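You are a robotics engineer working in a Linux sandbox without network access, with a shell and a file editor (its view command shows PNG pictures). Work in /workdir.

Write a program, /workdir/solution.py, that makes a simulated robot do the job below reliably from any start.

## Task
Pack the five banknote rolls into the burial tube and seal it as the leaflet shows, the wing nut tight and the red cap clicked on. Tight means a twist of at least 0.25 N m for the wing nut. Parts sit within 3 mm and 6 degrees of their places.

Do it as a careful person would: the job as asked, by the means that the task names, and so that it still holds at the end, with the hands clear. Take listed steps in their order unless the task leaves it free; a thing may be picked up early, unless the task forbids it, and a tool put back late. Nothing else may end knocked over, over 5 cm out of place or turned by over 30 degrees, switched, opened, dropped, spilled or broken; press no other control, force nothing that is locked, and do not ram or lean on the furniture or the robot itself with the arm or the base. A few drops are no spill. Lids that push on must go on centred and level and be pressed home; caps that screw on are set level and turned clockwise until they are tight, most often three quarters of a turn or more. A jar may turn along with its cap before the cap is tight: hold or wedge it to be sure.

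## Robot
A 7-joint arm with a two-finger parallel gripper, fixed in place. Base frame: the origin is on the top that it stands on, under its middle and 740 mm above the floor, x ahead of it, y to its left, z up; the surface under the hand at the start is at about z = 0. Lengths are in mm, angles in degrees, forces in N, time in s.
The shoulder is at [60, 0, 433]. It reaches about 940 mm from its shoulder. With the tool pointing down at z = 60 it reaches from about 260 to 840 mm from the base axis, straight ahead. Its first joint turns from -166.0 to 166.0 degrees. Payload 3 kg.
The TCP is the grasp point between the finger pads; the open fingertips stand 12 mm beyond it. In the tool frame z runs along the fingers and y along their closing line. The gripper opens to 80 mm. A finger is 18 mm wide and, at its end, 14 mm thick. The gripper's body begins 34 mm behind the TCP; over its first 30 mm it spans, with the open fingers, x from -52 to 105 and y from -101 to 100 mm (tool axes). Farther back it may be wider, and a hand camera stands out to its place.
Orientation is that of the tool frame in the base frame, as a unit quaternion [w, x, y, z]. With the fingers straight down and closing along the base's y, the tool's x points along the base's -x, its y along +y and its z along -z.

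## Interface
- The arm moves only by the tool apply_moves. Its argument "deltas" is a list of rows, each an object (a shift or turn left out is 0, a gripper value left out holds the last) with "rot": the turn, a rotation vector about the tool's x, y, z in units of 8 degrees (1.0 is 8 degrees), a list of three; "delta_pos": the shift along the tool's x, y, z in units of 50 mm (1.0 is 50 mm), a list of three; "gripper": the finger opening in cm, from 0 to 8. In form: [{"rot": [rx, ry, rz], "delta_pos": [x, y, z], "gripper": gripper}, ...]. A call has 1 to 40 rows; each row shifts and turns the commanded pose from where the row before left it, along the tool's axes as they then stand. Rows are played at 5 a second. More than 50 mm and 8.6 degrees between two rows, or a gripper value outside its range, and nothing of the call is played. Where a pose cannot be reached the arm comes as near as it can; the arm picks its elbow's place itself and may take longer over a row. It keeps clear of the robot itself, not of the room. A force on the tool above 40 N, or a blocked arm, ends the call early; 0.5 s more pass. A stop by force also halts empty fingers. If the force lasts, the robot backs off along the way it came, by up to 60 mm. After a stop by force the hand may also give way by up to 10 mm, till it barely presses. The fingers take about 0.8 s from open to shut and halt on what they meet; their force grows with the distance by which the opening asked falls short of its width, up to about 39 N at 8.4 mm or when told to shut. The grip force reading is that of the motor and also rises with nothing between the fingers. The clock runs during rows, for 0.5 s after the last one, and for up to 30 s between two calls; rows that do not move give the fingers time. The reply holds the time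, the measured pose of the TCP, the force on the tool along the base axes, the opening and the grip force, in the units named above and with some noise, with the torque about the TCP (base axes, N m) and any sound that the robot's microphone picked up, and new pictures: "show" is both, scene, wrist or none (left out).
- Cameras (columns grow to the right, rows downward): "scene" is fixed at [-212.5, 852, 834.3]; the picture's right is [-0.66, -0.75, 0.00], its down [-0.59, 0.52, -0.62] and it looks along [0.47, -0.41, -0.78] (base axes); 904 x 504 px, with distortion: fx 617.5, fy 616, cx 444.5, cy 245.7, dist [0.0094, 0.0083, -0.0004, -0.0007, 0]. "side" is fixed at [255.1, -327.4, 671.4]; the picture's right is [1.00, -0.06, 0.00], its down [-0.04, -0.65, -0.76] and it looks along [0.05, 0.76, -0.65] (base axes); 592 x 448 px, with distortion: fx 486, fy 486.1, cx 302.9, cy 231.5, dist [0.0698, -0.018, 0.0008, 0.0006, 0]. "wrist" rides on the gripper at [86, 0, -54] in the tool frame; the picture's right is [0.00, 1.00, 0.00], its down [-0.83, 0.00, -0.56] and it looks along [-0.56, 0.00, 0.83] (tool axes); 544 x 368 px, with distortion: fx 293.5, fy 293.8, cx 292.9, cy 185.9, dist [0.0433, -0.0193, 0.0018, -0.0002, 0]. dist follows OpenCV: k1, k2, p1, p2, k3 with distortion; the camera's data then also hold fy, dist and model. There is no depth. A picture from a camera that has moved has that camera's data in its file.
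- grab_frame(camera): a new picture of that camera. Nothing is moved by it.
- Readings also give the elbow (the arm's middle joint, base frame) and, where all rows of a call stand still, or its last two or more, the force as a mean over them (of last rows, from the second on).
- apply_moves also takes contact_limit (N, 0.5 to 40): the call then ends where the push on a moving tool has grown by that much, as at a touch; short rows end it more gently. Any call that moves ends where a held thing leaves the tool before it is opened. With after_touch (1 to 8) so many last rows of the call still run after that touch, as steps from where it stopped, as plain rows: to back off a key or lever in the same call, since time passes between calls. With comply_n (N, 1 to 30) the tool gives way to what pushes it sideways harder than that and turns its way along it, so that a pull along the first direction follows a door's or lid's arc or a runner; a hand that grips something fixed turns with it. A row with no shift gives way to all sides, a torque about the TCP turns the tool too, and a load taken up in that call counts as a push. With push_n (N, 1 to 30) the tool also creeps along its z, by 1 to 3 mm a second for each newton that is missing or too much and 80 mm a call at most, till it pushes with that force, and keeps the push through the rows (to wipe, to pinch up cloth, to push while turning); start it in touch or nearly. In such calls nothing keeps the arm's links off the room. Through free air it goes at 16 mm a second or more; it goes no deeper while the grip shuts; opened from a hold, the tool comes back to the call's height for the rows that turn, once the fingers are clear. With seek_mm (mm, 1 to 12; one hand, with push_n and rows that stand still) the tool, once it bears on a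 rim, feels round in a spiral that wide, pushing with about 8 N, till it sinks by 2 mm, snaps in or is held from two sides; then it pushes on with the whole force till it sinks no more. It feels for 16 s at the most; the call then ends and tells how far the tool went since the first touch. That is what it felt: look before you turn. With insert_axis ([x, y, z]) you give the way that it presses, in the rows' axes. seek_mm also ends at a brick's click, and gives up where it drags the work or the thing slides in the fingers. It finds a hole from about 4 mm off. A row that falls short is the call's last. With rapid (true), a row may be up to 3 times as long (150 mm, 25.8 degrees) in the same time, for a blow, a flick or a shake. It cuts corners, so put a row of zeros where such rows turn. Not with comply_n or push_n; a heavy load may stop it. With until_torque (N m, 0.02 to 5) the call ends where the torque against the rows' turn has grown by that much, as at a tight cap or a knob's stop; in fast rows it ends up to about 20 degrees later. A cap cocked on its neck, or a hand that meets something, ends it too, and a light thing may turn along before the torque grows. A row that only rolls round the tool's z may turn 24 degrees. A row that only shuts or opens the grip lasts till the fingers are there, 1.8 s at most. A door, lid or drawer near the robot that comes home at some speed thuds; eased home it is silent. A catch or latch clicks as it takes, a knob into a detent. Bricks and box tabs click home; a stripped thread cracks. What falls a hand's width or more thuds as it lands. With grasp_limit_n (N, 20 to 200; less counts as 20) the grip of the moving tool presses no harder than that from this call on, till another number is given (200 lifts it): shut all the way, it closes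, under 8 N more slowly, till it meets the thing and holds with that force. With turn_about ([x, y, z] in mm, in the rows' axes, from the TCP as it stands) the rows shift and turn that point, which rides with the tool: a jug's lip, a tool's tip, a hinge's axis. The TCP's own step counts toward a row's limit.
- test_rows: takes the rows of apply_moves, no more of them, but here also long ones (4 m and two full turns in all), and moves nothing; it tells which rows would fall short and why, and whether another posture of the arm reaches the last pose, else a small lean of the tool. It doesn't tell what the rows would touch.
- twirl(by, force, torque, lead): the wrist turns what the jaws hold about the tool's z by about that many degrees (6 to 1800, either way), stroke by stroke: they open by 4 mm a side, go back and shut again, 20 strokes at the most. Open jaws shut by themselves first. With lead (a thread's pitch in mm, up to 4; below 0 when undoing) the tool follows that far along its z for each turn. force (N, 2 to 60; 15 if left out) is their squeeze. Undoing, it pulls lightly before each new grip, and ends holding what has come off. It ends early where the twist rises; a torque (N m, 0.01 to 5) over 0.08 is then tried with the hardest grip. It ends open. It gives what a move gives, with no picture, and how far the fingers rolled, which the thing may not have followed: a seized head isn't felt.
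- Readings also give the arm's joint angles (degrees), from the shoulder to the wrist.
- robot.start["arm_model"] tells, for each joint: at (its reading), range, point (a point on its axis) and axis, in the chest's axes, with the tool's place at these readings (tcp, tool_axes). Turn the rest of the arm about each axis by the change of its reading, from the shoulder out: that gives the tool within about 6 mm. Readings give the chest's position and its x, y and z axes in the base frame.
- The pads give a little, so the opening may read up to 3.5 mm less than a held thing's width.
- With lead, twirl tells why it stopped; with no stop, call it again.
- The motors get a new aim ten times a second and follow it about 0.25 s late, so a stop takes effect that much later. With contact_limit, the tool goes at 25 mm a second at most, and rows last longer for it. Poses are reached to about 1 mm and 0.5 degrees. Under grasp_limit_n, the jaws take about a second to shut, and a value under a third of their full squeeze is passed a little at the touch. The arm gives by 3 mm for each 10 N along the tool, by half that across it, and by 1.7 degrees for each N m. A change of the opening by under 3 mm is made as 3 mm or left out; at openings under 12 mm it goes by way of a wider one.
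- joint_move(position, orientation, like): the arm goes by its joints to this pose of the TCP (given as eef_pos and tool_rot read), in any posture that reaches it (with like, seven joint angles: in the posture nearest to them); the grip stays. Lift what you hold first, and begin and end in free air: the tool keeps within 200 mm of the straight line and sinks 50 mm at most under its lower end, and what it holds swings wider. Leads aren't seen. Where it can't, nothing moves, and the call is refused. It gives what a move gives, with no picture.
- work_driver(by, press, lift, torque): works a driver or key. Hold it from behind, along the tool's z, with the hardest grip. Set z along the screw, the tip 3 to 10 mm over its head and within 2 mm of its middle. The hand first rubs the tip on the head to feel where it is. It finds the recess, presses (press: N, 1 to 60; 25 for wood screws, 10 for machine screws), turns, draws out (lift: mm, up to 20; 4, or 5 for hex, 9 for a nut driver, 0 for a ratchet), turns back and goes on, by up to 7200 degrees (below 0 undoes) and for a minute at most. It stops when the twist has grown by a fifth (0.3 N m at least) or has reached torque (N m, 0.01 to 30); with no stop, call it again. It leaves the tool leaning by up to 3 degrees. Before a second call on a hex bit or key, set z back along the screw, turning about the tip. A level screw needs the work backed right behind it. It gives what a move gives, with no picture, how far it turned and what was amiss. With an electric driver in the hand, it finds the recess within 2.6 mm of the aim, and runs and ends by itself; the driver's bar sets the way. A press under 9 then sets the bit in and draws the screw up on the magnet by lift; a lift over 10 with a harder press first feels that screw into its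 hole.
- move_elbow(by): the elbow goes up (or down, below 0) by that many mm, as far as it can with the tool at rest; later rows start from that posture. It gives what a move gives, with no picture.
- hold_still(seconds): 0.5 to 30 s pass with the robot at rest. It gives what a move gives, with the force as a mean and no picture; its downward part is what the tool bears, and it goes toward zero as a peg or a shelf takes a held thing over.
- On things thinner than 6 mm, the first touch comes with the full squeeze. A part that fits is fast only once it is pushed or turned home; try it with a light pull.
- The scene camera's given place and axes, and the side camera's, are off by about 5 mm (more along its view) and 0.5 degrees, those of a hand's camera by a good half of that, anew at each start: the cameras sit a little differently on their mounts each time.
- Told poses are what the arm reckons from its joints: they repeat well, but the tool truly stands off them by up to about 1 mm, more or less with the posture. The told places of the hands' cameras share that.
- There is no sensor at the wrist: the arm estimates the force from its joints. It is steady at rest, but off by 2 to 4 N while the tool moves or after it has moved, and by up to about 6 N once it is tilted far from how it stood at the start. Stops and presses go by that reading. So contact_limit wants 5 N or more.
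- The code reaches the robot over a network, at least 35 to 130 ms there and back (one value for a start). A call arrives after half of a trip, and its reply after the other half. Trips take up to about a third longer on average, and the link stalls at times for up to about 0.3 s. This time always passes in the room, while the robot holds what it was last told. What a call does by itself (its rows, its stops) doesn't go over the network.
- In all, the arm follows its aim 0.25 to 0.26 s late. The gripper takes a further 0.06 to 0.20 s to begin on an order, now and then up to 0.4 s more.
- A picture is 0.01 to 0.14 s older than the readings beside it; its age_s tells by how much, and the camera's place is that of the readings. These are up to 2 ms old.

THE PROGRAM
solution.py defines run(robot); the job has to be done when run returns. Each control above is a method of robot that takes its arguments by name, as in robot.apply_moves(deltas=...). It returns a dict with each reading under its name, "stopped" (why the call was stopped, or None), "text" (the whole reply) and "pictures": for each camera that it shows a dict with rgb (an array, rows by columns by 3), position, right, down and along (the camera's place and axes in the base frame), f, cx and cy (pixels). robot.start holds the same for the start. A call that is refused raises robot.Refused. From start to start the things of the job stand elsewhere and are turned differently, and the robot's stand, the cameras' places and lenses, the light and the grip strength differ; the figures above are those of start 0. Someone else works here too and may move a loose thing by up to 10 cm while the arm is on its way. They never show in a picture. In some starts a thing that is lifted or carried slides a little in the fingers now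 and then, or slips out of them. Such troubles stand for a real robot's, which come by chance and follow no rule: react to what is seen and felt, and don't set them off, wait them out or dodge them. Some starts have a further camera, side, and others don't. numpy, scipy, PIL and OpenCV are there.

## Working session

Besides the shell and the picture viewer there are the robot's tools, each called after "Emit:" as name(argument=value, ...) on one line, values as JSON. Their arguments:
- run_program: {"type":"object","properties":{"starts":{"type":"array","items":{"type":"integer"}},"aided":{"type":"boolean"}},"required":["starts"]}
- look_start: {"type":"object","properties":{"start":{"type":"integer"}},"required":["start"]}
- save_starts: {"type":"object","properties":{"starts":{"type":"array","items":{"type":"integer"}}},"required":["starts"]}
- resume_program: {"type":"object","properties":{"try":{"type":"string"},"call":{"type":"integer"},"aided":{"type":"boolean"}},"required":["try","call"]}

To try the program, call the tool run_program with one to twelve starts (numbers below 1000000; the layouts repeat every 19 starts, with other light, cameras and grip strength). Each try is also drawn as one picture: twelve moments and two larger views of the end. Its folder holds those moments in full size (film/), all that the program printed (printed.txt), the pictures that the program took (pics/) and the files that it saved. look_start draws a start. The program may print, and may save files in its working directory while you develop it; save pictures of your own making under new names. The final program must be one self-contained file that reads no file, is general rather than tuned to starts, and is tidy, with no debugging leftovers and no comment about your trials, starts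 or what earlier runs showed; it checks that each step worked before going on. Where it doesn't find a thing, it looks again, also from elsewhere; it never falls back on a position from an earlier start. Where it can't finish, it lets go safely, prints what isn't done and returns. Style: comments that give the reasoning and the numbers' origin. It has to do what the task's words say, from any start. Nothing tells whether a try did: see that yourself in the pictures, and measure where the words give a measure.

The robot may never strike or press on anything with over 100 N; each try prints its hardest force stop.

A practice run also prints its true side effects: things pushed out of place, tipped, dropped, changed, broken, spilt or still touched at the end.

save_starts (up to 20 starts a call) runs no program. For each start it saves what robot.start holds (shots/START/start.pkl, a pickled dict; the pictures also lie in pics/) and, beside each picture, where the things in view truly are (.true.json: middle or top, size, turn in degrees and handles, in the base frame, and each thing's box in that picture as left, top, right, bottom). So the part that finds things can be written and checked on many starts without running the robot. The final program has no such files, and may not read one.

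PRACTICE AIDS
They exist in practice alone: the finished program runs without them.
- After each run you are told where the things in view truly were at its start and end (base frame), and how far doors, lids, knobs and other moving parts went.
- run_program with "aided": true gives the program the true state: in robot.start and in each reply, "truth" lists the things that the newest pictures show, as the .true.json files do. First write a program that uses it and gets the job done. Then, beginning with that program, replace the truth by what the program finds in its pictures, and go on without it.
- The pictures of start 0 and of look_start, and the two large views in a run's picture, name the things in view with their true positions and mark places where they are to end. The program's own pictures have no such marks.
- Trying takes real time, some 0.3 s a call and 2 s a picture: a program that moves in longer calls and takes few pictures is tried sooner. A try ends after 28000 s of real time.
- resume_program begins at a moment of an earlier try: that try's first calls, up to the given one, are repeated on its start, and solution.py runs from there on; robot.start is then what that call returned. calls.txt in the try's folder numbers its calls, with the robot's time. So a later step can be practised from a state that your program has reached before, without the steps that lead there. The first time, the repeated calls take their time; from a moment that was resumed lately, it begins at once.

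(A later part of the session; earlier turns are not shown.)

```bash
cd /workdir; cat src/i_job.py
```

```text
# ---------------------------------------------------------------------------------------------
# The job

# The hand cannot follow these parts all the way down beside the rod; they slide the rest (mm).
FALL = {"ring": 25, "puck": 65, "carrier": 20, "roll": 11}

TIGHT_TWIST = 0.5       # N m: twice the 0.25 asked for, as one reading is only good to 0.15
WINGS_CLEAR = 62        # the opening that lets the jaws swing round the wings
HUB_CLEAR = 24          # the opening that leaves nearly 3 mm on each side of the nut's hub
STROKE = 194            # half a turn, and 14 degrees of slack for the fingers to close behind the wings


class Job(Hands):
    def goals(self, name):
        """Where the next part of this name belongs. The nut may start at any turn."""
        if name == "roll":
            # The cups on the robot's side are hardest to reach, so they are filled while the
            # cups beside them are still empty.
            cups = [self.built[2].T @ shift(cup + Z * CUP_FLOOR) for cup in CUPS]
            cup = min((T for T in cups if gap(put(T, [30 * Z]), self.built[3:]) > 10),
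                      key=lambda T: norm(T[:3, 3] - SHOULDER))
            return [Goal(cup, CUP_RIM - CUP_FLOOR, (0, FALL[name]))]
        seat = self.foot.T @ shift(Z * SEATS[name])
        return [Goal(seat @ turn(Z * yaw), ROD_TIP - SEATS[name], (0, FALL.get(name, 3)), peek=True)
                for yaw in (range(0, 180, 15) if name == "nut" else [0])]

    # -- Finding the next part

    def examine(self, name, place, *old):
        """Close looks for a part near a place: from above, then at a slant, which tells its height
        and which end is which. What is found takes the old one's place among the loose things."""
        views, facing, thing, others = [], None, None, self.screens(*old)
        for lean in (25, 2, 2):     # from 215 mm a pixel is 0.7 mm; the big parts need a wider view
            views.append(self.look_at(place, 215 if SHAPES[name].radius < 40 else 300, facing, 180, lean))
            found = self.search(name, views, place, old)
            if thing:       # what the earlier looks made of it stays in the running
                thing = fit(thing, views, others, [2, 2, 2, 3, 3, 3], (2, 1.5))
                found.append(self.settled(merit_of(thing, views, others), thing, views, others))
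            merit, thing = max(found, key=lambda f: f[0], default=(0, None))
            self.trace("examined", thing=(old or [thing])[0], found=thing, views=views, merit=merit)
            if merit < (0.5 if len(views) == 1 else 1) * sure(name):
                break
            place, lying, clear = thing.middle, abs(thing.T[2, 2]) < 0.7, 1
            if name == "cap" or name == "roll" and lying:
                thing, clear = right_way_up(thing, views, others)
                self.trace("ends", thing=thing, found=thing, views=views, clear=clear)
            needed = 3 if name in ("washer", "nut") and tilt_of(thing.T) > 1 else 2
            if len(views) >= needed and (clear >= 1 or len(views) == 3):
                self.loose = [t for t in self.loose if t not in old] + [thing]
                return True
            # The cap's hole shows from its ends; its dome and a roll's print show from the sides.
            endwise = lying and name == "cap" and len(views) == 1
            facing = heading_of(thing.T[:, 2] if lying else -self.arm.tool[:, 0]) + (0 if endwise else 90)
        self.loose = [t for t in self.loose if t not in old]
        return False

    def find(self, name):
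        """The parts of this name that are surely seen. If there are none, those in doubt get a
        close look; then the whole table is searched again, each time from elsewhere."""
        def known(doubt):
            return [t for t in self.loose if t.name == name and t.doubt == doubt]

        for thing in () if known(False) else known(True):
            self.examine(name, thing.middle, thing)
        for x, facing in ((0, 90), (-170, 0), (150, 0)):       # the board's middle and its long edges
            if known(False):
                break
            for _, guess in self.search(name, self.sweep(x, facing))[:3]:
                if self.examine(name, guess.middle):
                    break
        return known(False)

    # -- Getting it into the hand

    def free_places(self, shape, *but):
        """Open places on the board, the most open and the best to reach first."""
        grid = level_grid(np.arange(-110, 111, 20.0), np.arange(-310, 311, 20.0), BOARD_TOP)
        grid, things = put(self.board.T, grid).reshape(-1, 3), self.things(self.table, self.board, *but)
        low, high = (gap(grid[:, None] + Z * z, things, far=far) for z, far in ((8, 70), (110, 160)))
        merit = low + 0.5 * high - 0.15 * np.abs(norm(grid - SHOULDER * [1, 1, 0], axis=1) - 400)
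        inside = (BOARD_HALF - np.abs(put(inv(self.board.T), grid)[:, :2])).min(1)
        places = []
        for k in np.argsort(-merit):
            fits = min(low[k] - 10, inside[k] + 8) > shape.high[0]
            if fits and all(norm(grid[k] - place) > 70 for place in places):
                places.append(grid[k])
        return places[:5]

    def rests(self, shape, *but):
        """Goals at open places: first standing, then also lying for the parts that can."""
        standing = turned(UPRIGHT, 30, SYMMETRY[shape.name]) if shape.name in SYMMETRY else UPRIGHT
        lying = turned([tipped(LYING[shape.name])], 60) if shape.name in LYING else []
        for attitudes in (standing, lying):
            for place, R in itertools.product(self.free_places(shape, *but), attitudes):
                yield Goal(resting(shape, R, place), fall=(0, 8))

    def stopover(self, shape, plan_for, goals, *but):
        """What plan_for makes of the first rest from which the part can be taken to its goal;
        failing that, of the first rest that it can reach at all."""
        fallback = None
        for rest in self.rests(shape, *but):
            plan = plan_for([rest])
            if plan and Choice([Thing(shape, rest.T)], self.things(*but), self.arm.q).transfer(goals):
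                return plan
            fallback = fallback or plan
        return fallback

    def pulls(self, roll):
        """The level moves, of up to 12 cm, that are free for the arm, the held pipe and a roll in it."""
        arm, things = self.arm, self.things(roll)
        pipe, fixed = self.held.moved(arm.aim), self.things(roll, self.table, self.board)
        for heading in range(0, 360, 15):
            ways = np.outer(np.arange(10, 121, 10), spin(2, heading) @ X)
            tools = np.array([shift(way) @ arm.aim for way in ways])
            trail = follow(arm.q[None], tools)[0, 1:]
            free = ((gap(pipe.skin + ways[:, None], fixed) > 2) & (room(tools, arm.width, things) > TIGHT)
                    & (gap(roll.skin + 3 * Z + ways[:, None], things) > 1)
                    & (arm_gap(trail, things) > ARM_MARGIN) & (headroom(trail).min(1) > 0))
            yield from ways[np.logical_and.accumulate(free)]

    def rake(self, roll):
        """Draw a roll that is beyond the fingers' reach toward the robot, with the pipe held over
        it like a beaker. The pipe's rim keeps 3 mm above the board, which is under a roll's middle."""
        arm, pipes = self.arm, self.find("pipe")
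        # The pipe's bore is 104 mm and a roll 65 mm long, so it may be about 20 mm off centre.
        offsets = level_grid(*[np.arange(-21, 22, 7.0)] * 2, BOARD_TOP + 3).reshape(-1, 3)
        over = [Thing(SHAPES["pipe"], shift(roll.middle * [1, 1, 0] + offset)) for offset in offsets]
        distance = norm(roll.middle - SHOULDER)     # the nearer the pipe is set down, the better
        goals = [Goal(pipe.T, cost=(norm(pipe.middle - SHOULDER) - distance + 50) / 2) for pipe in over
                 if gap(roll.skin, [pipe]) > 6 and gap(pipe.skin, self.things(self.table, self.board)) > 4]
        plan = Choice(pipes, self.things(), arm.q).transfer(goals)
        if not plan:
            raise Trouble("a roll is beyond the hand's reach")
        pipe, berth = plan[0], plan[3]
        self.trace("rake", hold=plan[1], take=plan[2].cost, leave=plan[3].cost)
        self.take(*plan[:3])
        self.travel(berth.q)
        seat = self.aim_load(berth)
        arm.glide(raised(seat, berth.top[2, 3] - seat[2, 3]))
        arm.glide(seat, speed=25, contact_limit=TOUCH)
        way = min(self.pulls(roll), key=lambda way: norm(roll.middle + way - SHOULDER), default=0 * Z)
        arm.glide(shift(way) @ seat, shift(way - 4 * unit(way)) @ seat, speed=20, contact_limit=TOUCH)
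        self.trace("raked", way=way)
        self.replace(roll, Thing(roll.shape, shift(way) @ roll.T, doubt=True))
        arm.glide(raised(arm.aim, berth.top[2, 3] - seat[2, 3]), speed=60)
        self.set_aside(Goal(pipe.T, fall=(0, 8)))

    def fetch(self, name):
        """Take a part in a hold that gets it to its place; returns the berth there. If there is no
        such hold, the part is first set down at an open place."""
        for _ in range(4):
            parts, goals = self.find(name), self.goals(name)
            choice = Choice(parts, self.things(), self.arm.q, self.shunned)
            plan = choice.transfer(goals)
            if plan:
                self.trace("plan " + name, hold=plan[1], take=plan[2].cost, leave=plan[3].cost)
                self.take(*plan[:3])
                return plan[3]
            plan = self.stopover(SHAPES[name], choice.transfer, goals, *parts[:len(parts) == 1])
            if plan:
                self.trace("restage", place=plan[3].goal.T[:3, 3], hold=plan[1], take=plan[2].cost, leave=plan[3].cost)
                self.take(*plan[:3])
                self.loose.append(self.deliver(plan[3]))
            elif name == "roll" and parts:
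                self.rake(parts[0])
            else:
                break
        raise Trouble(f"the hand finds no way to put the {name} in its place")

    def way_to(self, goals):
        """A berth at one of the goals for the load as it sits in the hand now, or None."""
        hold = Hold(inv(self.held.T), self.hold.width)
        return best_berth(self.held.shape, hold, goals, self.things(), self.arm.q)

    def set_aside(self, *rather):
        """Put the load down at one of these goals, or else at an open place."""
        berth = self.way_to(rather) or self.stopover(self.held.shape, self.way_to, self.goals(self.held.name))
        if not berth:
            raise Trouble(f"there is no place to put the {self.held.name} down")
        thing = self.deliver(berth)
        self.loose.append(Thing(thing.shape, thing.T, doubt=True))

    # -- Putting it in its place

    def carrier_turn(self):
        """By how much the carrier is turned from the leaflet's way, one cup toward the leaflet."""
        return wrap(heading_of(self.built[2].T[:, 0]) - self.heading, 72)

    def crank(self, goal):
        """A roll that goes in off centre turns the carrier; still held, it serves as a crank to
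        turn it back. Its play in the cup takes up one degree."""
        self.arm.move(raised(self.arm.tool, 1), speed=10)       # pressed on, the carrier would tilt
        goal.T = self.watch_carrier(self.look()) @ goal.T
        off = self.carrier_turn()
        if abs(off) > 1.5:
            rod, cup = self.foot.T[:3, 3], goal.T[:3, 3]
            way = put(about(rod, turn(-Z * (off + np.sign(off)))), cup) - cup
            self.arm.move(shift(way) @ self.arm.aim, speed=8, contact_limit=TOUCH, loaded=True)
            self.trace("cranked", off=off)
            goal.T = self.watch_carrier(self.look()) @ goal.T

    def deliver(self, berth):
        """Bring the held part to a berth and leave it there; returns it as it should stand."""
        shape, goal = self.held.shape, berth.goal
        try:
            self.lower(berth, self.bring(berth))
            if goal.depth and shape.name == "roll":
                self.crank(goal)
            if goal.depth and shape.name == "lid":
                self.press(18, 3)     # on top of the 7 N of the landing
        except Trouble:     # what slips out right over its place may still land in it
            if self.grips() or norm((self.held.moved(self.arm.tool).T - goal.T)[:2, 3]) > 10:
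                raise
        self.let_go(berth.top[2, 3])
        return Thing(shape, goal.T @ berth.turned_by)

    def sight(self, thing, view):
        """A part that should be at its place on the stack: as it fits best there, and as it fits
        best hanging higher up, each with its merit."""
        error, others = self.stack_error(view), self.screens()
        seated = fit(thing.moved(error), [view], others, [1, 1, 0.5, 0.5, 0.5, 3], (3, 2, 1.5))
        hung = best_motion(seated, np.array([shift(Z * h) for h in np.arange(4, 70, 1.5)]), [view], others)[1]
        hung = best_motion(hung, shakes(hung.middle, [1, 1, 2, 4, 4, 3]), [view], others)[1]
        hung = fit(hung, [view], others, [2, 2, 3, 4, 4, 4], (3, 2, 1.5))
        self.trace("placed", thing=thing, found=seated, views=[view], merit=merit_of(seated, [view], others), sights=evidence(seated, [view], others)[1], free=merit_of(hung, [view], others), dz=hung.middle[2] - seated.middle[2], tilt=tilt_of(hung.T))
        return [(merit_of(t, [view], others), unspun(t.moved(inv(error)), thing)) for t in (seated, hung)]

    def confirm(self, thing, share=0.8):
        """See that the part is at its place, if need be from a second side, and count it as built.
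        If it isn't, it counts as loose again."""
        for facing in (None, 90, 135):
            view = (self.look(opening=80) if facing is None else
                    self.look_at(thing.middle, 220, heading_of(-self.arm.tool[:, 0]) + facing, 180, 10))
            # The hanging fit has more freedom, so it has to be better by 15 % to count. If it ends
            # within the place's tolerance all the same, it is just the better fit of a seated part.
            (merit, seated), (other, hung) = self.sight(thing, view)
            if other > 1.15 * merit and hung.middle[2] - thing.middle[2] < 3.5 and tilt_of(hung.T) < 6:
                merit, seated = other, hung
            if merit > share * sure(thing.name) and other < 1.15 * merit:
                self.built.append(seated)
                return True
        self.fallen.add(thing.name)
        self.loose.append(hung if other > 1.2 * sure(thing.name) else Thing(thing.shape, thing.T, doubt=True))
        return False

    def add(self, name, attempt):
        """One attempt to put a part in its place. One that is still held is first tried as it is."""
        as_it_is = self.held and self.held.name == name and attempt % 3     # every third time, grip anew
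        berth = self.way_to(self.goals(name)) if as_it_is else None
        if self.held and not berth:
            self.set_aside()
        if berth or self.find(name):
            return self.confirm(self.deliver(berth or self.fetch(name)))
        print(f"The {name} is not on the table; it may have got to its place after all.")
        return self.confirm(Thing(SHAPES[name], self.goals(name)[0].T), 0.6)

    def square_carrier(self, attempt):
        """See from above that the full carrier stands square: 3 degrees put a roll 2 mm off its
        place. If it doesn't, the last roll is put in once more, which cranks it."""
        if len(self.built) < 8 and not self.add("roll", attempt):
            return False
        self.watch_carrier(self.look_at(self.built[2].middle, 260))
        self.trace("square", off=self.carrier_turn())
        if abs(self.carrier_turn()) < 3:
            return True
        roll = self.built.pop()
        again = attempt < 3 and Choice([roll], self.things(), self.arm.q).transfer(self.goals("roll"))
        (self.loose if again else self.built).append(roll)
        return not again

    # -- Screwing the nut down and pressing the cap on

    def hover(self, tip, rolls, leans):
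        """Go 50 mm over the pose that has the fingertips at a point, turned so that the hand can
        then roll through these angles, and leaning as little as the arm allows; returns that pose.
        A rod near the robot leaves little choice between a folded elbow and the camera mast, so if
        need be the joints may go right to their ends."""
        for lean, spare in itertools.product(leans, (3, 1, -1)):
            ways = []
            for heading in range(0, 360, 10):
                start = shift(tip) @ stance(heading, lean) @ shift(-Z * FINGERTIP)
                path = [start @ turn(Z * angle) for angle in rolls] + [raised(start, 50)]
                found = best_posture(path, self.things(), self.arm.q, spare)
                ways += [(found[0], found[1][-1], start)] if found else []
            if ways:
                _, q, start = min(ways, key=lambda way: way[0])
                self.travel(q)
                return start
        raise Trouble("the hand cannot get over the rod")

    def watch_nut(self):
        """Measure the nut's turn and height on the rod; returns it as the arm has to aim at it."""
        view, nut = self.look(opening=80), self.built.pop()
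        error, others = self.stack_error(view), self.screens()
        down = Thing(nut.shape, error @ self.foot.T @ shift(Z * NUT_DOWN))
        steps = np.array([shift(Z * height) for height in range(9)])
        starts = (Thing(nut.shape, down.T @ turn(Z * yaw)) for yaw in range(0, 180, 4))
        _, found = max((best_motion(s, steps, [view], others, "fine") for s in starts), key=lambda f: f[0])
        found = fit(found, [view], others, [0.4, 0.4, 1, 0, 0, 3], (2, 1.5))
        self.trace("nut", thing=down, found=found, views=[view], merit=merit_of(found, [view], others))
        seen = merit_of(found, [view], others) > 0.7 * sure("nut")
        self.built.append(found.moved(inv(error)) if seen else nut)
        if not seen:
            raise Trouble("the nut is not seen on the rod")
        return found

    def pull_tight(self):
        """Turn on in small steps while the nut resists, till it is tight; returns the twist. That
        grows by about 0.02 N m a degree, and is judged by the mean of four readings."""
        twists = []
        while len(twists) < 4 or len(twists) < 15 and 0.2 < np.mean(twists[-4:]) < TIGHT_TWIST:
            self.arm.move(self.arm.aim @ turn(Z * 3), rest=2, loaded=True)
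            twists.append(self.arm.reply["torque"][2])
        self.trace("pulled", twists=str(twists))
        return np.mean(twists[-4:])

    def stroke(self, start):
        """Roll clockwise to a stroke past start; returns whether the nut is tight. The fingers' sides
        push the wings: a grip on the hub would rock the tube and shake the carrier out of its place.
        The torque stop lies above the reading's noise, and each stop is checked by pulling on."""
        arm = self.arm
        arm.grip(HUB_CLEAR, grasp_limit_n=FULL_SQUEEZE)
        for _ in range(8):
            done = 90 + twist(start @ turn(Z * 90), arm.aim)[2]
            marks = [start @ turn(Z * angle) for angle in (90, STROKE) if angle > done + 2]
            if not marks or not arm.move(*marks, until_torque=0.35, loaded=True):
                break
            reached = self.pull_tight()
            if reached >= TIGHT_TWIST:
                print(f"The nut resists with {reached:.2f} N m.")
                return True
        return False

    def tighten(self, _attempt):
        """Screw the nut down by half turns, after each of which the wings stand as before. The wrist
        needs 45 degrees beyond a stroke for the last pull. The nut counts as tight only if it is
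        also seen down on the washer, since a crossed thread would resist as well."""
        arm, self.hold = self.arm, HOLDS["nut"][0]
        start = self.hover(put(self.built[-1].T @ self.hold.T, Z * FINGERTIP), (240, 120, 0), [0])
        tool = self.watch_nut().T @ self.hold.T
        square = heading_of((inv(start) @ tool)[:, 0]) % 180
        start = pose(start[:3, :3], tool[:3, 3])
        arm.glide(*(raised(start, 50) @ turn(Z * square * share) for share in (0.5, 1)), opening=WINGS_CLEAR)
        if arm.move((raised(arm.aim, -25), 100), raised(arm.aim, -50), speed=25, contact_limit=TOUCH + 1):
            raise Trouble("the fingers met something on the way to the nut")
        tight = False
        try:
            # The hand follows the nut down, but stays clear of the washer.
            lowest = put(self.foot.T, Z * NUT_DOWN)[2] + self.hold.T[2, 3]
            for _ in range(18):     # 7.5 mm of thread take 12 half turns
                tight = self.stroke(start)
                if tight:
                    break
                arm.grip(WINGS_CLEAR)
                arm.glide(start @ turn(Z * 90), start, sweep=8 if arm.astray() else 20)
                start = raised(start, -min(THREAD_PITCH / 2, max(0, start[2, 3] - lowest)))
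                arm.glide(start, loaded=True)
        finally:
            arm.grip(WINGS_CLEAR)
        arm.glide((raised(arm.aim, 25), 60), raised(arm.aim, 50))
        self.watch_nut()
        return tight and self.built[-1].T[2, 3] - self.foot.T[2, 3] < NUT_DOWN + 2.5

    def click_cap(self, attempt):
        """Press the cap home with the shut fingertips; such fits take up to about 25 N. It is on
        once it has clicked, or if the hardest press still leaves it at the height of its place."""
        if self.built[-1].name != "cap" and not self.add("cap", attempt):
            return False
        arm, home = self.arm, Thing(SHAPES["cap"], self.goals("cap")[0].T)
        tool = self.hover(put(home.T, Z * home.shape.high[2]), [0], (0, 4, 8, 12))
        tool = self.stack_error(self.look(opening=80)) @ tool
        arm.grip(0, grasp_limit_n=SQUEEZE["cap"])
        arm.glide(raised(tool, 18), speed=60)
        arm.move(raised(tool, -3), speed=12, contact_limit=TOUCH)
        self.trace("touched", goal=tool)
        force = min(30 + 3 * attempt, 36)       # the arm stops by itself at 40 N
        self.press(force, max(0, arm.tool[2, 3] - tool[2, 3]))
        height = arm.tool[2, 3] - tool[2, 3]
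        self.trace("cap", goal=tool, clicked=arm.clicked)
        arm.glide(raised(tool, 50), speed=60, loaded=True)
        print("The cap has clicked." if arm.clicked else "No click was heard from the cap.")
        self.built.pop()
        return self.confirm(home) and (arm.clicked or attempt >= 2 and height < 0.8)

    # -- The whole

    def persist(self, name, work):
        """Try a step till it has worked. After trouble, what was known of the part is in doubt."""
        self.shunned = []
        for attempt in range(7):
            try:
                if work(attempt):
                    return
                print(f"The {name} is not yet as it should be.")
            except self.mishaps as trouble:
                print(f"Trouble with the {name}: {trouble}.")
                self.shunned.append(self.hold)
                self.back_off()
                for thing in self.loose:
                    thing.doubt |= thing.name == name or self.hold in HOLDS[thing.name]
        raise Trouble(f"seven attempts with the {name} failed")

    def steps(self):
        """The leaflet's steps: what each does, the part it is about, and one attempt at it."""
        for name in ["ring", "puck", "carrier"] + ["roll"] * 5 + ["pipe", "lid", "washer", "nut", "cap"]:
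            if name == "pipe":
                yield "square the carrier", "roll", self.square_carrier
            yield f"put the {name} on", name, partial(self.add, name)
            if name == "nut":
                yield "tighten the nut", name, self.tighten
        yield "click the cap home", "cap", self.click_cap

    def withdraw(self):
        """Let go of any load, on something that bears it, and take the hand clear."""
        arm = self.arm
        if self.held:
            try:
                self.set_aside()
            except self.mishaps:        # then straight down, till it is borne
                arm.move(raised(arm.tool, -arm.tool[2, 3]), speed=25, contact_limit=TOUCH)
                arm.grip(self.hold.width + 8)
        arm.move((raised(arm.tool, 16), 40), raised(arm.tool, 60), speed=100)


def run(robot):
    job = Job(robot)
    steps = list(job.steps())
    try:
        job.survey()
        while steps:
            job.persist(*steps[0][1:])
            steps.pop(0)
        print("The tube is packed and sealed.")
    except job.mishaps as trouble:
        print(f"Stopped: {trouble}. Not done: {', '.join(step[0] for step in steps)}.")
    job.withdraw()
```

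```bash
cd /workdir/w; cat off.py t49.py t50.py cases.py; cat drop.py; cat dev.py; cat ed.py
```

```text
# offline helpers: a bench from a saved state, and the views of a run
from lib import *
def states(run,s): return sorted(glob.glob(f'/workdir/runs/{run:03d}_start{s}/state*.pkl'))
class Stub:
    class Refused(Exception): pass
    start=tr.start(0)
def bench_of(f):
    st=pickle.load(open(f,'rb')); b=Job(Stub); A=np.array
    b.mount,b.camera=st['mount'],st['camera']; b.lay_out(st['board']); b.foot=Thing(FOOT,st['foot']); b.leaflet=Thing(LEAFLET,st['leaflet'])
    b.loose,b.built=([Thing(SHAPES[x[0]],x[1],*x[2:]) for x in st[k]] for k in('loose','built')); b.shunned=[]; b.n=st['n']
    return b
def wfiles(run,s): return sorted(glob.glob(f'/workdir/runs/{run:03d}_start{s}/pics/*_wrist.png'),key=lambda f:int(f.split('/')[-1][:-10]))
def wview(f,b,width=0):
    v=View(pic(f),b.mount); tool=v.told@inv(b.camera); v.clear=v.without([put(tool,k.corners) for k in fingers(width)+fingers(80)],2); v.f=f; return v
def facing(files,b,p,n=2):
    out=[]
    for f in files:
        d=json.load(open(f[:-4]+'.json')); r=np.array(p)-d['position']; out.append((norm(r)*(1+8*(1-unit(r)@d['along'])),f))
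    return [f for _,f in sorted(out)[:n]]
from off import *
from multiprocessing import Pool
def show(b,c,F,V,old): return '; '.join(f"{m:.2f} raw {merit_of(t,V,b.screens(old)):.2f} e{(t.middle-c['true']).round()} t{tilt_of(t.T):.0f}" for m,t in F[:2])
def one(c):
    b=bench_of(c['state']); old=b.loose[-1]; V=[wview(f,b) for f in c['files'][:7]]; out=f"{c['s']} {c['n']} {c['name']} t{c['tilt']:.0f}"; b.fallen.add(c['name']); t=time.time()
    if np.abs((old.middle-c['true'])[:2]).max()<140: V=V[:1]; F=b.search(c['name'],V,old.middle,[old])
    else: V=[v for v in V if v.eye[2]>340] or V[:1]; F=b.search(c['name'],V,None,[old]); out+=f' sweep{len(V)}'
    return out+' | '+show(b,c,F,V,old)+f" {time.time()-t:.0f}s"
C=[c for c in pickle.load(open('cases.pkl','rb')) if len(sys.argv)<2 or c['name'] in sys.argv or str(c['s']) in sys.argv]
with Pool(2) as p:
    for o in p.imap(one,C): print(o.replace('. ',' ').replace('  ',' ').replace('  ',' '))
from off import *
ims=[]
for c in pickle.load(open('cases.pkl','rb')):
  if c['name']=='pipe' and c['tilt']==90:
    b=bench_of(c['state']); old=b.loose[-1]; V=[wview(f,b) for f in c['files'][1:6]]; b.fallen.add('pipe'); O=b.screens(old); S=SHAPES['pipe']; p=np.array(c['true'])*[1,1,0]
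    F=poses_near(S,p,[(R,b.level(p)) for R in turned([tipped(90)],6,180)],V,O,False); m,t=max(F,key=lambda f:f[0]); print(m,t.middle-c['true'],evidence(t,V,O),matches(t,np.eye(4)[None],V,O))
    F=poses_near(S,p,[(R,b.level(p)+4) for R in tumbles('pipe')],V,O,True); print([(round(m,2),(x.middle-c['true']).round(),round(tilt_of(x.T))) for m,x in F])
    bodies=[x.skin for x in O if x is not b.fittings and x is not STAND]+[put(b.board.T, joined(s.creases(20))[0]) for s in FITTINGS.solids + FRAME.solids]
    print([(q-p)[:2].round() for q in clues(S,V,[v.without(bodies,3) for v in V],Region(b.board.T,340,760),(8,0),True)])
    ims+=[draw(v,[t],O,sc=.8) for v in V if evidence(t,[v],O)[1]>.3][:3]
mos(ims,'m.png',3,gain=False)
from off import *
import re
def build():
    C=[]
    for run in RUNS:
      for d in sorted(glob.glob(f'/workdir/runs/{run:03d}_start*')):
        s=int(d.split('start')[1]); L=open(d+'/log.txt').read().split('\n'); F=wfiles(run,s); J=[json.load(open(f[:-4]+'.json')) for f in F]
        for i,l in enumerate(L):
            if not l.startswith('DROP'): continue
            name=l.split()[1]; n=int(re.search(r'#(\d+)',l).group(1)); T=[]; ex=[]
            for x in L[i+1:]:
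                if x.startswith('DROP') or ' gripped ' in x or ' plan ' in x or ' restage ' in x: break
                if 'TRUE' in x: T.append((eval(re.search(r'\[.*\]',x).group(0)),float(re.search(r'tilt (\S+)',x).group(1))))
                if ' examined' in x: ex.append(x)
            st=[f for f in states(run,s) if n<=int(f[-7:-4])<=n+3]
            if not st or not T or not ex: continue
            b=bench_of(st[0]); m=re.search(r' p\[([^]]*)\]',ex[0])
            if m: tool=np.array(m.group(1).split(),float)
            else: tool=pickle.load(open(f"{d}/p{int(ex[0].split()[0][1:]):03d}_examined.pkl",'rb'))['tool'][:3,3]
            P=np.array([(View(dict(j,rgb=np.zeros((9,9,3)))).told@inv(b.camera))[:3,3] for j in J]); k=norm(P-tool,axis=1).argmin()
            old=b.loose[-1]; known=[t for t in b.loose[:-1]+b.built if t.name==name]
            T=[t for t in T if all(norm(t[0]-o.middle)>12 for o in known)] or T
            C.append(dict(s=s,n=n,name=name,state=st[0],files=F[k:k+7],true=T[0][0] if name=='roll' else T[-1][0],tilt=T[0 if name=='roll' else -1][1]))
    pickle.dump(C,open('cases.pkl','wb'))
if __name__=='__main__':
    RUNS=[int(a) for a in sys.argv[1:]]; build()
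    for c in pickle.load(open('cases.pkl','rb')):
        b=bench_of(c['state']); print(c['s'],c['n'],c['name'],np.round(put(inv(b.board.T),c['true'])),c['tilt'],'from guess',round(norm((b.loose[-1].middle-c['true'])[:2])),end=' | ')
# practice-only harness: lets go of parts while they are carried
class D: rng=None; left={}; pending=None; job=None; watch=None
PLAN=lambda rng: ({'ring':1,'puck':1,'carrier':1,'roll':4,'pipe':1,'lid':1,'washer':1,'nut':1,'cap':1} if rng.random()<.6 else {'pipe':1,'lid':2,'washer':2,'nut':2,'cap':2})
LIFT=0.3
def _release(job,path,k,why):
    a=job.arm; path=[a.aim]+path
    rows=[{"rot":(twist(A,B)/8).round(6).tolist(),"delta_pos":(put(inv(A),B[:3,3])/50).round(6).tolist()} for A,B in zip(path,path[1:])]+[{},{}]
    rows[k]["gripper"]=min(8,(job.hold.width+10)/10)
    r=a.note(job.robot.apply_moves(deltas=rows[:40])); a.aim=a.tool
    a.grip(0); D.watch=job.held.name; D.seen=set()
    print(f"DROP {job.held.name} {why} #{job.robot.n} at {a.tool[:3,3].round()}")
    raise Trouble("let go on purpose")
_glide=Arm.glide
def _g(self,*t,**o):
    job=D.job
    if job and job.held and o.get('loaded') and o.get('speed')==120 and len(t)==2 and D.left.get(job.held.name,0)>0 and (job.held.name!='roll' or D.rng.random()<.5):
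        D.left[job.held.name]-=1
        if D.rng.random()<LIFT:
            path=between(self.aim,t[0][0],8,8); path+=between(path[-1],t[1],24,8)
            k=int(D.rng.integers(2,len(path))); _release(job,path[:k+4],k,'in lift')
        D.pending=D.rng.uniform(.1,1)
    return _glide(self,*t,**o)
Arm.glide=_g
_travel=Arm.travel
def _t(self,goal,things,points):
    f,D.pending=D.pending,None
    if f is None or not D.job.held: return _travel(self,goal,things,points)
    way=[self.q]+list(route(self.q,goal,things,points)); L=np.cumsum([0]+[journey(a,b) for a,b in zip(way,way[1:])])
    k=min(int(np.searchsorted(L,f*L[-1])),len(way)-1); u=(f*L[-1]-L[k-1])/(L[k]-L[k-1]); q=way[k-1]+u*(way[k]-way[k-1])
    for stop in way[1:k]+[q]:
        for x in straight_legs(self.q,stop): self.leg(x)
    n=max(1,int(np.abs(way[k]-q).max()/7)); path=[self.aim]
    for x in np.linspace(q,way[k],n+1)[1:5]: path+=between(path[-1],frames(x)[6],49,8.4)
    _release(D.job,path[1:],0,f'in travel {f:.2f}')
Arm.travel=_t
_init=Job.__init__
def _i(self,robot):
    _init(self,robot); D.job=self
    D.rng=np.random.default_rng(int(abs(robot.start['pictures']['scene']['position'][0]*1000))+SEED); D.left=PLAN(D.rng)
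Job.__init__=_i
SEED=0
_note=Arm.note
def _n(self,reply):
    for t in reply.get('truth') or []:
        key=(t['name'],tuple(int(c/4) for c in t['centre']))
        if D.watch and t['name'].split()[-1]==D.watch and key not in D.seen and not D.job.held and len(D.seen)<7:
            D.seen.add(key); LOG('   TRUE',D.watch,t['centre'],'tilt',t['tilt'],'yaw',t['yaw'])
    return _note(self,reply)
Arm.note=_n
_persist2=Job.persist
def _p2(self,name,work):
    fails=[0]
    def w(attempt):
        if attempt>=D.quit+D.given.get(name,0)-D.left.get(name,0): raise KeyboardInterrupt
        return work(attempt)
    D.given=dict(D.left); D.quit=3
    try: _persist2(self,name,w)
    except KeyboardInterrupt: save(self,'gave up'); raise Trouble(f'gave up on the {name}')
    D.watch=None
Job.persist=_p2
_back=Job.back_off
def _b(self): _back(self); save(self,'backed off')
Job.back_off=_b
import pickle, os, time
np.set_printoptions(precision=1, suppress=True, linewidth=200)
JM=0
def LOG(*a):
    with open('log.txt','a') as f: f.write(' '.join(map(str,a))+'\n')
_print=print
def print(*a): LOG(*a); _print(*a)
class Count:
    def __init__(s, r, n=0): s.r=r; s.n=n; s.start=r.start; s.Refused=r.Refused; s.truth=r.start.get('truth') or []
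    def __getattr__(s, k):
        f=getattr(s.r,k)
        def g(**a):
            try: o=f(**a)
            except s.Refused as e: LOG(f'   #{s.n}+ REFUSED {k}',str(e)[:300],np.array(a.get('like',0)),np.array(a.get('position',0))); raise
            s.n+=1
            if k=='joint_move' and (np.abs(np.array(o['joint angles'])-a['like']).max()>30 or os.environ.get('JM') or JM): LOG(f'   #{s.n} JM asked',np.array(a['like']),'got',np.array(o['joint angles']))
            t=[l for l in o['text'].split('\n') if any(w in l.lower() for w in('sound','heard','thud','click','crack'))]
            if t: print(f'   #{s.n} SOUND',t)
            if o.get('stopped'): LOG(f'   #{s.n} STOP {k}:',o['stopped'][:170])
            if o.get('truth'): s.truth=o['truth']
            return o
        return g
def _draw(view,things,others,zoom,label,size=300):
    im=(255*(view.rgb[:,:,::-1]/255.)**.75).astype(np.uint8)
    u=view.pixels(zoom.skin).clip(0,view.size); m=(u.min(0)+u.max(0))/2; s=size/2/((u.max(0)-u.min(0)).max()/2+12); o=size/2-s*m
    im=cv2.warpAffine(im,np.array([[s,0,o[0]],[0,s,o[1]]]),(size,size),flags=cv2.INTER_CUBIC)
    for t in things:
        for p in view.pixels(view.outline(t,[x for x in things if x is not t]+others)[0])*s+o: cv2.circle(im,(int(p[0]*16),int(p[1]*16)),10,(0,255,255) if t.shape.tint in('red','orange') else (0,0,255),-1,cv2.LINE_AA,4)
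    cv2.putText(im,label,(3,14),0,.45,(255,255,0),1); return im
def LEAN(h): return round(float(np.degrees(np.arctan2(h.T[2,0],-h.T[2,2]))))
def _trace(self,what,thing=None,found=None,views=None,group=None,goal=None,hold=None,**d):
    if hold: d['lean']=LEAN(hold); d['w']=float(hold.width)
    a=self.arm; n=self.robot.n; s=f"#{n} {a.reply['clock']:.0f}s {what}"
    if found is not None:
        s+=f" {found.name} d{found.middle-thing.middle} r{thing.T[:3,:3]@twist(thing.T,found.T)}"
        TT=[t for t in self.robot.truth if t['name'].split()[-1]==found.name]
        if TT: t=min(TT,key=lambda t:norm(t['centre']-found.middle)); s+=f" E{found.middle-t['centre']} t{tilt_of(found.T):.0f}/{t['tilt']}"
        cv2.imwrite(f'v{n:03d}_{what.replace(" ","")}.png',_draw(views[-1],group or [found],[],found,f'{n} {what} {found.name}'))
        v=views[-1]; pickle.dump(dict(rgb=v.rgb.astype(np.uint8),T=v.T,told=v.told,focal=v.focal,centre=v.centre,dist=v.dist,clear=v.clear,tool=a.tool,width=a.width,name=found.name,thing=thing.T,found=found.T),open(f'p{n:03d}_{what.replace(" ","")}.pkl','wb'))
    else:
        s+=f" p{a.tool[:3,3]} w{a.width} g{a.reply['grasp_force']} F{np.array(a.reply['force'])}"
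        if goal is not None: s+=f" off{a.tool[:3,3]-goal[:3,3]}"
    LOG(s,' '.join(f'{k}={round(v,2) if isinstance(v,float) else v}' for k,v in d.items() if v is not None and k!='stopped'))
Hands.trace=_trace
_persist=Job.persist
def _p(self,name,work): _persist(self,name,work); save(self,name)
Job.persist=_p
_run=run
def run(robot): _run(Count(robot))
def save(b,tag):
    st=dict(n=b.robot.n,mount=b.mount,camera=b.camera,board=b.board.T,foot=b.foot.T,leaflet=b.leaflet.T,loose=[(t.name,t.T,t.doubt) for t in b.loose],built=[(t.name,t.T,False) for t in b.built],held=b.held and (b.held.name,b.held.T),aim=b.arm.aim)
    pickle.dump(st,open(f'state{b.robot.n:03d}.pkl','wb')); LOG(f'== {tag} at call {b.robot.n}')
def restore(cls,robot,st):
    b=cls.__new__(cls); b.robot=Count(robot,st['n']); b.arm=Arm(b.robot); A=np.array
    b.mount,b.camera=A(st['mount']),A(st['camera']); b.lay_out(A(st['board'])); b.foot=Thing(FOOT,A(st['foot'])); b.leaflet=Thing(LEAFLET,A(st['leaflet']))
    b.mishaps=(Trouble,robot.Refused); b.hold=None; b.loose,b.built=([Thing(SHAPES[x[0]],A(x[1]),*x[2:]) for x in st[k]] for k in('loose','built')); b.held=st['held'] and Thing(SHAPES[st['held'][0]],A(st['held'][1])); b.arm.aim=A(st['aim'])
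    return b
def sub(f,a,b):
    f=[x for x in __import__('glob').glob('/workdir/src/*.py') if x.split('/')[-1].startswith(f)][0]
    s=open(f).read(); assert s.count(a)==1,(f,a,s.count(a)); open(f,'w').write(s.replace(a,b))
def cut(f,a,z,b):
    "replace from a up to (not including) z"
    f=[x for x in __import__('glob').glob('/workdir/src/*.py') if x.split('/')[-1].startswith(f)][0]
    s=open(f).read(); assert s.count(a)==1,(f,a,s.count(a)); i=s.index(a); k=s.index(z,i+len(a)) if z else len(s); open(f,'w').write(s[:i]+b+s[k:])
```

```bash
cd /workdir/w; cat drops.py lib.py meas.py lint.py build.py; cat mock.py | head -150; nproc; ls ../runs | tail -5; ls ../runs/034* | head -30
```

```text
import glob,re,sys
for f in sorted(glob.glob('/workdir/runs/0*_start*/log.txt')):
    if int(f.split('/')[-2][:3])<int(sys.argv[1]): continue
    L=open(f).read().split('\n')
    for i,l in enumerate(L):
        if l.startswith('Trouble') and ('left the' in l or 'not seen in the hand' in l):
            g=[x for x in L[:i] if ' gripped ' in x][-1]; stop=[x for x in L[max(0,i-4):i] if 'STOP' in x]
            nx=[x for x in L[i:i+25] if ' examined ' in x and 'E[' in x][:2]
            n0=int(g.split()[0][1:]); n1=int(stop[-1].split()[0][1:]) if stop else -1
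            print(f.split('/')[-2],l.split(':')[0][17:],'call+%d'%(n1-n0),stop and stop[-1].split()[2],re.search(r'p\[[^]]*\]',g).group(0),[re.search(r'd\[[^]]*\]',x).group(0)+re.search(r' t\d+/\d+',x).group(0) for x in nx][-1:])
import glob,sys,os,json,pickle,time
sys.path.insert(0,'/workdir/w')
for _f in sorted(glob.glob('/workdir/src/[a-y]_*.py')): exec(compile(open(_f).read(),_f,'exec'))
np.set_printoptions(precision=2,suppress=True,linewidth=200)
from mos import mos
def pic(f):
    d=json.load(open(f[:-4]+'.json')); d['rgb']=cv2.imread(f)[:,:,::-1].copy(); return d
def rundir(n): return glob.glob(f'/workdir/runs/{n:03d}_*')[0]
def wpic(run,n,cam='wrist'): return pic(f'{rundir(run)}/pics/{n:03d}_{cam}.png')
def draw(view,things,others=(),zoom=None,size=440,label='',sc=1.5,mask=False):
    im=(255*(view.rgb[:,:,::-1]/255.)**.75).astype(np.uint8)
    if mask: im[view.clear==0]//=2
    uvs=[view.pixels(view.outline(t,[o for o in list(others)+list(things) if o is not t])[0]) for t in things]
    if zoom is not None:
        u=view.pixels(put(zoom.T,zoom.shape.skin)).clip(0,view.size); m=(u.min(0)+u.max(0))/2; s=size/2/((u.max(0)-u.min(0)).max()/2+10); W=(size,size); o=size/2-s*m
    else: s=sc; o=np.zeros(2); W=tuple((view.size*s).astype(int))
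    im=cv2.warpAffine(im,np.array([[s,0,o[0]],[0,s,o[1]]]),W,flags=cv2.INTER_CUBIC)
    for k,uv in enumerate(uvs):
        for u in uv*s+o: cv2.circle(im,(int(u[0]*16),int(u[1]*16)),12,[(0,0,255),(0,255,255),(255,0,255),(255,255,0)][k%4],-1,cv2.LINE_AA,4)
    cv2.putText(im,label,(3,14),0,.5,(0,255,255),1); return im
def load_log(run,s):
    d=pickle.load(open(f'/workdir/runs/{run:03d}_start{s}/log.pkl','rb'))
    for e in d['log']:
        v=View(e['pic']); v.tag=e['tag']
        v.clear=v.without([put(e['tool'],block.corners) for block in fingers(e['width'])],2)
        e['view']=v
    return d
import tr
NM={'ring':'ring','puck':'puck','carrier':'carrier','roll':'roll','pipe':'pipe','lid':'lid','washer':'washer','nut':'nut','cap':'cap'}
def true_of(d,name): return [t for t in d['truth'] if t['name'].split()[-1]==name]
def err(d,th):
    T=true_of(d,th.shape.name)
    if not T: return '?'
    t=min(T,key=lambda t:norm(t['centre']-th.middle)); return f"d{(th.middle-t['centre']).round(1)} tilt {tilt_of(th.T):.0f}/{t['tilt']} yaw {heading_of(th.T[:,0]):.0f},{heading_of(th.T[:,2]):.0f}/{t['yaw']:.0f}"
def setup(run,s):
    d=load_log(run,s); V=[e['view'] for e in d['log']]; n=sum(v.tag=='survey' for v in V); k=n+sum(v.tag=='foot' for v in V)
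    B=rough_board(V[:n]); r=np.arange(-21,22,3)
    B1=best_motion(Thing(BOARD,B),slides(B,r,r,np.arange(-3,3.1,.75)),V[:n],[])[1].T
    m,P,miss=calibrate(V[:k],B1,[STAND])
    for v in V: v.T=v.told@m
    return d,V,k,P
def pview(f):
    d=pickle.load(open(f,'rb')); t=d['told']
    v=View(dict(right=t[:3,0],down=t[:3,1],along=t[:3,2],position=t[:3,3],f=d['focal'][0],fy=d['focal'][1],cx=d['centre'][0],cy=d['centre'][1],dist=d['dist'],rgb=d['rgb'])); v.T=d['T']; v.clear=d['clear']; v.d=d
    return v
def mkview(d):
    t=d['told']; v=View(dict(right=t[:3,0],down=t[:3,1],along=t[:3,2],position=t[:3,3],f=d['focal'][0],fy=d['focal'][1],cx=d['centre'][0],cy=d['centre'][1],dist=d['dist'],rgb=d['rgb'])); v.T=d['T']; v.clear=d['clear']; v.d=d; v.tag=d.get('tag'); return v
def sets():
    for s,T,V,k,P in pickle.load(open('/workdir/w/sets.pkl','rb')):
        class R: start=tr.start(s)
        b=Bench(R); b.lay_out(P); yield s,dict(truth=T),[mkview(v) for v in V],k,b
import numpy as np
def meas(D):
    for s,(foot,fy,by,cy,rolls) in D.items():
        out=[]
        for ref in (fy,by):
            a=np.radians(ref+90+72*np.arange(5)); cups=np.array(foot)+35.1*np.c_[np.cos(a),np.sin(a)]
            out.append(max(np.linalg.norm(cups-r,axis=1).min() for r in np.array(rolls)))
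        print(s,'carrier vs foot %+d, vs board %+d; worst roll vs foot %.1f, vs board %.1f'%((cy-fy+36)%72-36,(cy-by+36)%72-36,*out))
import ast,builtins,collections,re
s=open('/workdir/solution.py').read(); t=ast.parse(s)
names=collections.Counter(re.findall(r'[A-Za-z_]\w*',re.sub(r'#.*','',s)))
for n in ast.walk(t):
    if isinstance(n,(ast.FunctionDef,ast.ClassDef)) and names[n.name]<2 and not n.name.startswith('__'): print('unused def',n.name)
    if isinstance(n,ast.FunctionDef):
        st={x.id for x in ast.walk(n) if isinstance(x,ast.Name) and isinstance(x.ctx,ast.Store)}|{a.arg for a in n.args.args}
        ld={x.id for x in ast.walk(n) if isinstance(x,ast.Name) and isinstance(x.ctx,ast.Load)}
        u=[x for x in st-ld if not x.startswith('_') and x!='self']
        if u: print('unused local',n.name,u)
for n in t.body:
    if isinstance(n,ast.Assign):
        for x in ast.walk(n):
            if isinstance(x,ast.Name) and isinstance(x.ctx,ast.Store) and names[x.id]<2: print('unused const',x.id)
for a in set(re.findall(r'self\.(\w+)',s)):
    if len(re.findall(r'\.'+a+r'\b',s))<2 and not re.search(r'def '+a+r'\b',s): print('attr once',a)
import glob,sys,re,ast
s='\n\n\n'.join(open(f).read().strip('\n') for f in sorted(glob.glob('/workdir/src/[a-y]_*.py')))+'\n'
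if not sys.argv[1:]:
    s=re.sub(r'(?m)^ *self\.trace\(.*\n','',s)
    s=s.replace("\n    def trace(self, *what, **data):\n        pass\n","")
    assert 'trace' not in s.replace('retrace','')
for f in sys.argv[1:]: s+='\n\n'+open(f).read()
compile(s,'solution.py','exec'); open('/workdir/solution.py','w').write(s); print(s.count('\n'),'lines', 'DEV' if sys.argv[1:] else 'FINAL')
# kinematic stand-in for smoke tests: python3 w/mock.py START [dev files]
exec(open('/workdir/w/t9.py').read().split("if __name__")[0])
COL=dict(ring=(45,45,45),puck=(80,115,170),carrier=(150,150,130),roll=(190,142,100),pipe=(130,135,135),lid=(95,98,98),washer=(160,160,150),nut=(170,170,160),cap=(170,40,40))
@lru_cache(None)
def faces(shape):
    F=[]
    for s in shape.solids:
        if isinstance(s,Tube):
            a=np.linspace(0,2*np.pi,29); o=np.c_[np.cos(a),np.sin(a),0*a]; C=lambda r,z:np.r_[s.at,z]+r*o
            zs=np.linspace(s.z0,s.z1,int((s.z1-s.z0)/25)+2)
            L=[C(s.bore,s.z0)]+[C(s.radius_at(z),z) for z in zs]+[C(s.bore,z) for z in zs[::-1]]
            for A,B in zip(L,L[1:]): F+=[[A[i],A[i+1],B[i+1],B[i]] for i in range(28)]
        else:
            h=ConvexHull(s.corners)
            for t,e in zip(h.simplices,h.equations):
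                p=s.corners[t]; p=p if np.cross(p[1]-p[0],p[2]-p[0])@e[:3]>0 else p[::-1]; F.append([p[0],p[1],p[2],p[2]])
    return np.array(F)
class Mock:
    class Refused(Exception): pass
    def __init__(s,n):
        s.b=bench(n); s.start=tr.start(n); s.q=np.array(s.start['joint angles']); s.T=s.b.arm.tool.copy(); s.w=80.; s.held=None; s.clock=0; s.rng=np.random.default_rng(n); s.cam=s.b.camera; s.least=(9,''); s.n=0; s.slip=float(os.environ.get('SLIP',0)); s.turned=0
        s.L=s.b.loose; B=s.b.board.T
        for k in range(5-sum(t.name=='roll' for t in s.L)): s.L.append(Thing(SHAPES['roll'],B@shift([-110+55*(4-k),295,8])))
        for k,nm in enumerate(set(SHAPES)-{t.name for t in s.L}): s.L.append(Thing(SHAPES[nm],B@shift([-60+70*k,-265,8])))
    def picture(s):
        p=dict(s.start['pictures']['wrist']); C=s.T@s.cam; p.update(position=C[:3,3],right=C[:3,0],down=C[:3,1],along=C[:3,2]); v=View(p); b=s.b
        im=np.full((368*2,544*2,3),(110,110,102),np.uint8); P=lambda x:((v.pixels(x)*2+.5).clip(-4000,4000)*8).astype(np.int32)
        def rect(hx,hy,z,x,c):
            g=put(b.board.T,np.concatenate([np.linspace(a,e,30) for a,e in rectangle(hx,hy,z,x)])); cv2.fillPoly(im,[P(g[(g-v.eye)@v.T[:3,2]>20])],c,8,3) if ((g-v.eye)@v.T[:3,2]>20).sum()>2 else 0
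        rect(150,350,8,0,(150,150,140)); rect(144,344,8,0,(70,105,72)); rect(68.6,68.6,16,30,(180,180,165)); rect(60.8,60.8,16,30,(80,82,82))
        items=[(t,COL[t.name]) for t in s.L]+[(b.fittings,(170,170,160)),(Thing(Shape(FOOT.solids[1:]),b.foot.T) if not hasattr(s,'ft') else s.ft,(105,108,108)),(b.leaflet,(200,200,185))]; s.ft=items[-2][0]
        items.append((Thing(Shape(fingers(s.w)),s.T),(70,70,70)))
        F=np.concatenate([put(t.T,faces(t.shape)) for t,c in items]); c=np.concatenate([np.tile(c,(len(faces(t.shape)),1)) for t,c in items])
        N=unit(np.cross(F[:,2]-F[:,0],F[:,3]-F[:,1])); M=F.mean(1); k=((N*(v.eye-M)).sum(1)>0)&(((F-v.eye)@v.T[:3,2]).min(1)>15)
        F,c,N,M=F[k],c[k],N[k],M[k]; c=c*(.65+.35*N@unit(np.array([.3,.4,1.])))[:,None]*(1+.002*M[:,2:].clip(0,60)); U=P(F)
        for i in np.argsort(-F[:,:,2].max(1)*-3-norm(M-v.eye,axis=1)): cv2.fillConvexPoly(im,U[i],c[i].tolist(),8,3)
        p['rgb']=(blur(cv2.resize(im,None,fx=.5,fy=.5,interpolation=cv2.INTER_AREA).astype(np.float32),.6)+s.rng.normal(0,1.5,(368,544,3))).clip(0,255).astype(np.uint8); return p
    def reply(s,show=None,stopped=None):
        x,y,z,w=Rotation.from_matrix(s.T[:3,:3]).as_quat(); s.n+=1
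        return {'eef_pos':s.T[:3,3].copy(),'tool_rot':[w,x,y,z],'width':s.w,'joint angles':s.q,'force':[0,0,0],'torque':[0,0,max(0,s.turned-2160)*.02+s.rng.normal()*.1],'grasp_force':0,'clock':s.clock,'stopped':stopped,'text':'','pictures':{'wrist':s.picture()} if show else {},
          'truth':[dict(name=t.name,centre=t.middle,tilt=round(tilt_of(t.T))) for t in s.L]}
    def go(s,T,q):
        s.T,s.q=T,q
        if s.held is not None: s.L[s.held[0]]=Thing(s.L[s.held[0]].shape,T@s.held[1])
        b=s.b; fixed=[b.table,b.board,b.frame,b.fittings,b.walls,b.foot,b.leaflet,STAND]
        g=min(gap(put(T,HAND_BODY),fixed+s.L,far=5),gap(put(T,finger_points(round(s.w))),fixed,far=5),arm_gap(q,fixed)+8)
        if g<0.3 and s.least[1]!=s.n: print(f'  !! call {s.n+1} gap {g:.1f}'); s.least=(g,s.n)
    def drop(s):
        i=s.held[0]; t=s.L[i]; s.held=None; b=s.b; off=t.T[:2,3]-b.foot.T[:2,3]; R=t.T[:3,:3]; R=swing(R[:,2],Z)[:3,:3]@R if tilt_of(t.T)<40 else R
        if norm(off)<3: s.L[i]=Thing(t.shape,pose(R,put(b.foot.T,Z*(SEATS[t.name]-(t.name=='nut')*min(7.5,s.turned/288)))))
        elif t.name=='roll' and norm(t.middle[:2]-b.foot.T[:2,3])<40: s.L[i]=Thing(t.shape,pose(np.eye(3),np.r_[t.middle[:2],50]))
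        else: t=Thing(t.shape,pose(R,t.T[:3,3])); s.L[i]=t.moved(shift(Z*(b.level(t.middle)-t.skin[:,2].min())))
    def apply_moves(s,deltas,show=None,**o):
        assert 1<=len(deltas)<=40
        for r in deltas:
            s.clock+=.2
            if 'gripper' in r:
                w=r['gripper']*10; assert 0<=w<=80
                if s.held is not None and w>s.w: s.drop()
                if s.held is None:
                    ys=np.arange(-s.w/2,s.w/2+.1,.25); G=np.array([(x,y,z) for y in ys for x in(-6,0,6) for z in(-1,4,9,11)]); old=s.w; s.w=w
                    for i,t in enumerate(s.L):
                        k=t.shape.distance(put(inv(t.T)@s.T,G))<0
                        if k.any() and np.ptp(G[k,1])>w+1: s.w=float(np.ptp(G[k,1])); s.held=(i,shift([0,-(G[k,1].max()+G[k,1].min())/2,0])@inv(s.T)@t.T)
            d=np.array(r.get('delta_pos',[0,0,0]))*50; a=np.array(r.get('rot',[0,0,0]))*8; assert norm(d)<=50 and (norm(a)<=8.6 or norm(a[:2])+norm(d)<.5 and norm(a)<=24),(d,a)
            T=s.T@shift(d)@turn(a)
            if s.held is not None and 'contact_limit' in o and put(T@s.held[1],s.L[s.held[0]].shape.skin)[:,2].min()<s.b.level(T[:3,3])-.3: return s.reply(show,'contact')
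            if 'contact_limit' in o and s.w<1 and T[2,3]<213.9: return s.reply(show,'contact')
            s.go(T,follow(s.q[None],[T])[0,-1])
            if s.held is not None and s.L[s.held[0]].name=='nut' and norm(d)<.5 and a[2]>1:
                s.turned+=a[2]
                if 'until_torque' in o and (s.turned>2175 or s.rng.random()<.01): return s.reply(show,'torque')
            if s.held is not None and d@T[2,:3]>10 and s.rng.random()<s.slip: s.drop(); s.w=0.; return s.reply(show,'the held thing left the tool')
        return s.reply(show)
    def joint_move(s,position,orientation,like):
        for q in np.linspace(s.q,like,8): s.go(frames(q)[6],q)
        s.clock+=2; return s.reply()
os.makedirs(f'/tmp/mock{sys.argv[1]}',exist_ok=True); os.chdir(f'/tmp/mock{sys.argv[1]}'); os.system('rm -f *')
for f in sys.argv[2:]: exec(compile(open('/workdir/'+f).read(),f,'exec'))
m=Mock(int(sys.argv[1])); t0=time.time(); run(m); print('end',m.n,'calls',round(time.time()-t0),'s',[(t.name,*put(inv(m.b.foot.T),t.T[:3,3]).round().tolist()) for t in m.L])
2
034_start207
034_start208
034_start209
034_start210
034_start211
../runs/034_start200:
calls.txt
film
film.png
log.txt
p018_relocated.pkl
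p020_relocated.pkl
p026_inhand.pkl
p026_stack.pkl
p028_inhand.pkl
p028_stack.pkl
p033_placed.pkl
p033_stack.pkl
p035_relocated.pkl
p037_relocated.pkl
p044_inhand.pkl
p044_stack.pkl
p046_inhand.pkl
p046_stack.pkl
p051_placed.pkl
p051_stack.pkl
p054_relocated.pkl
p056_relocated.pkl
p062_inhand.pkl
p062_stack.pkl
p064_inhand.pkl
p064_stack.pkl
p069_placed.pkl
p069_stack.pkl
p071_relocated.pkl
```

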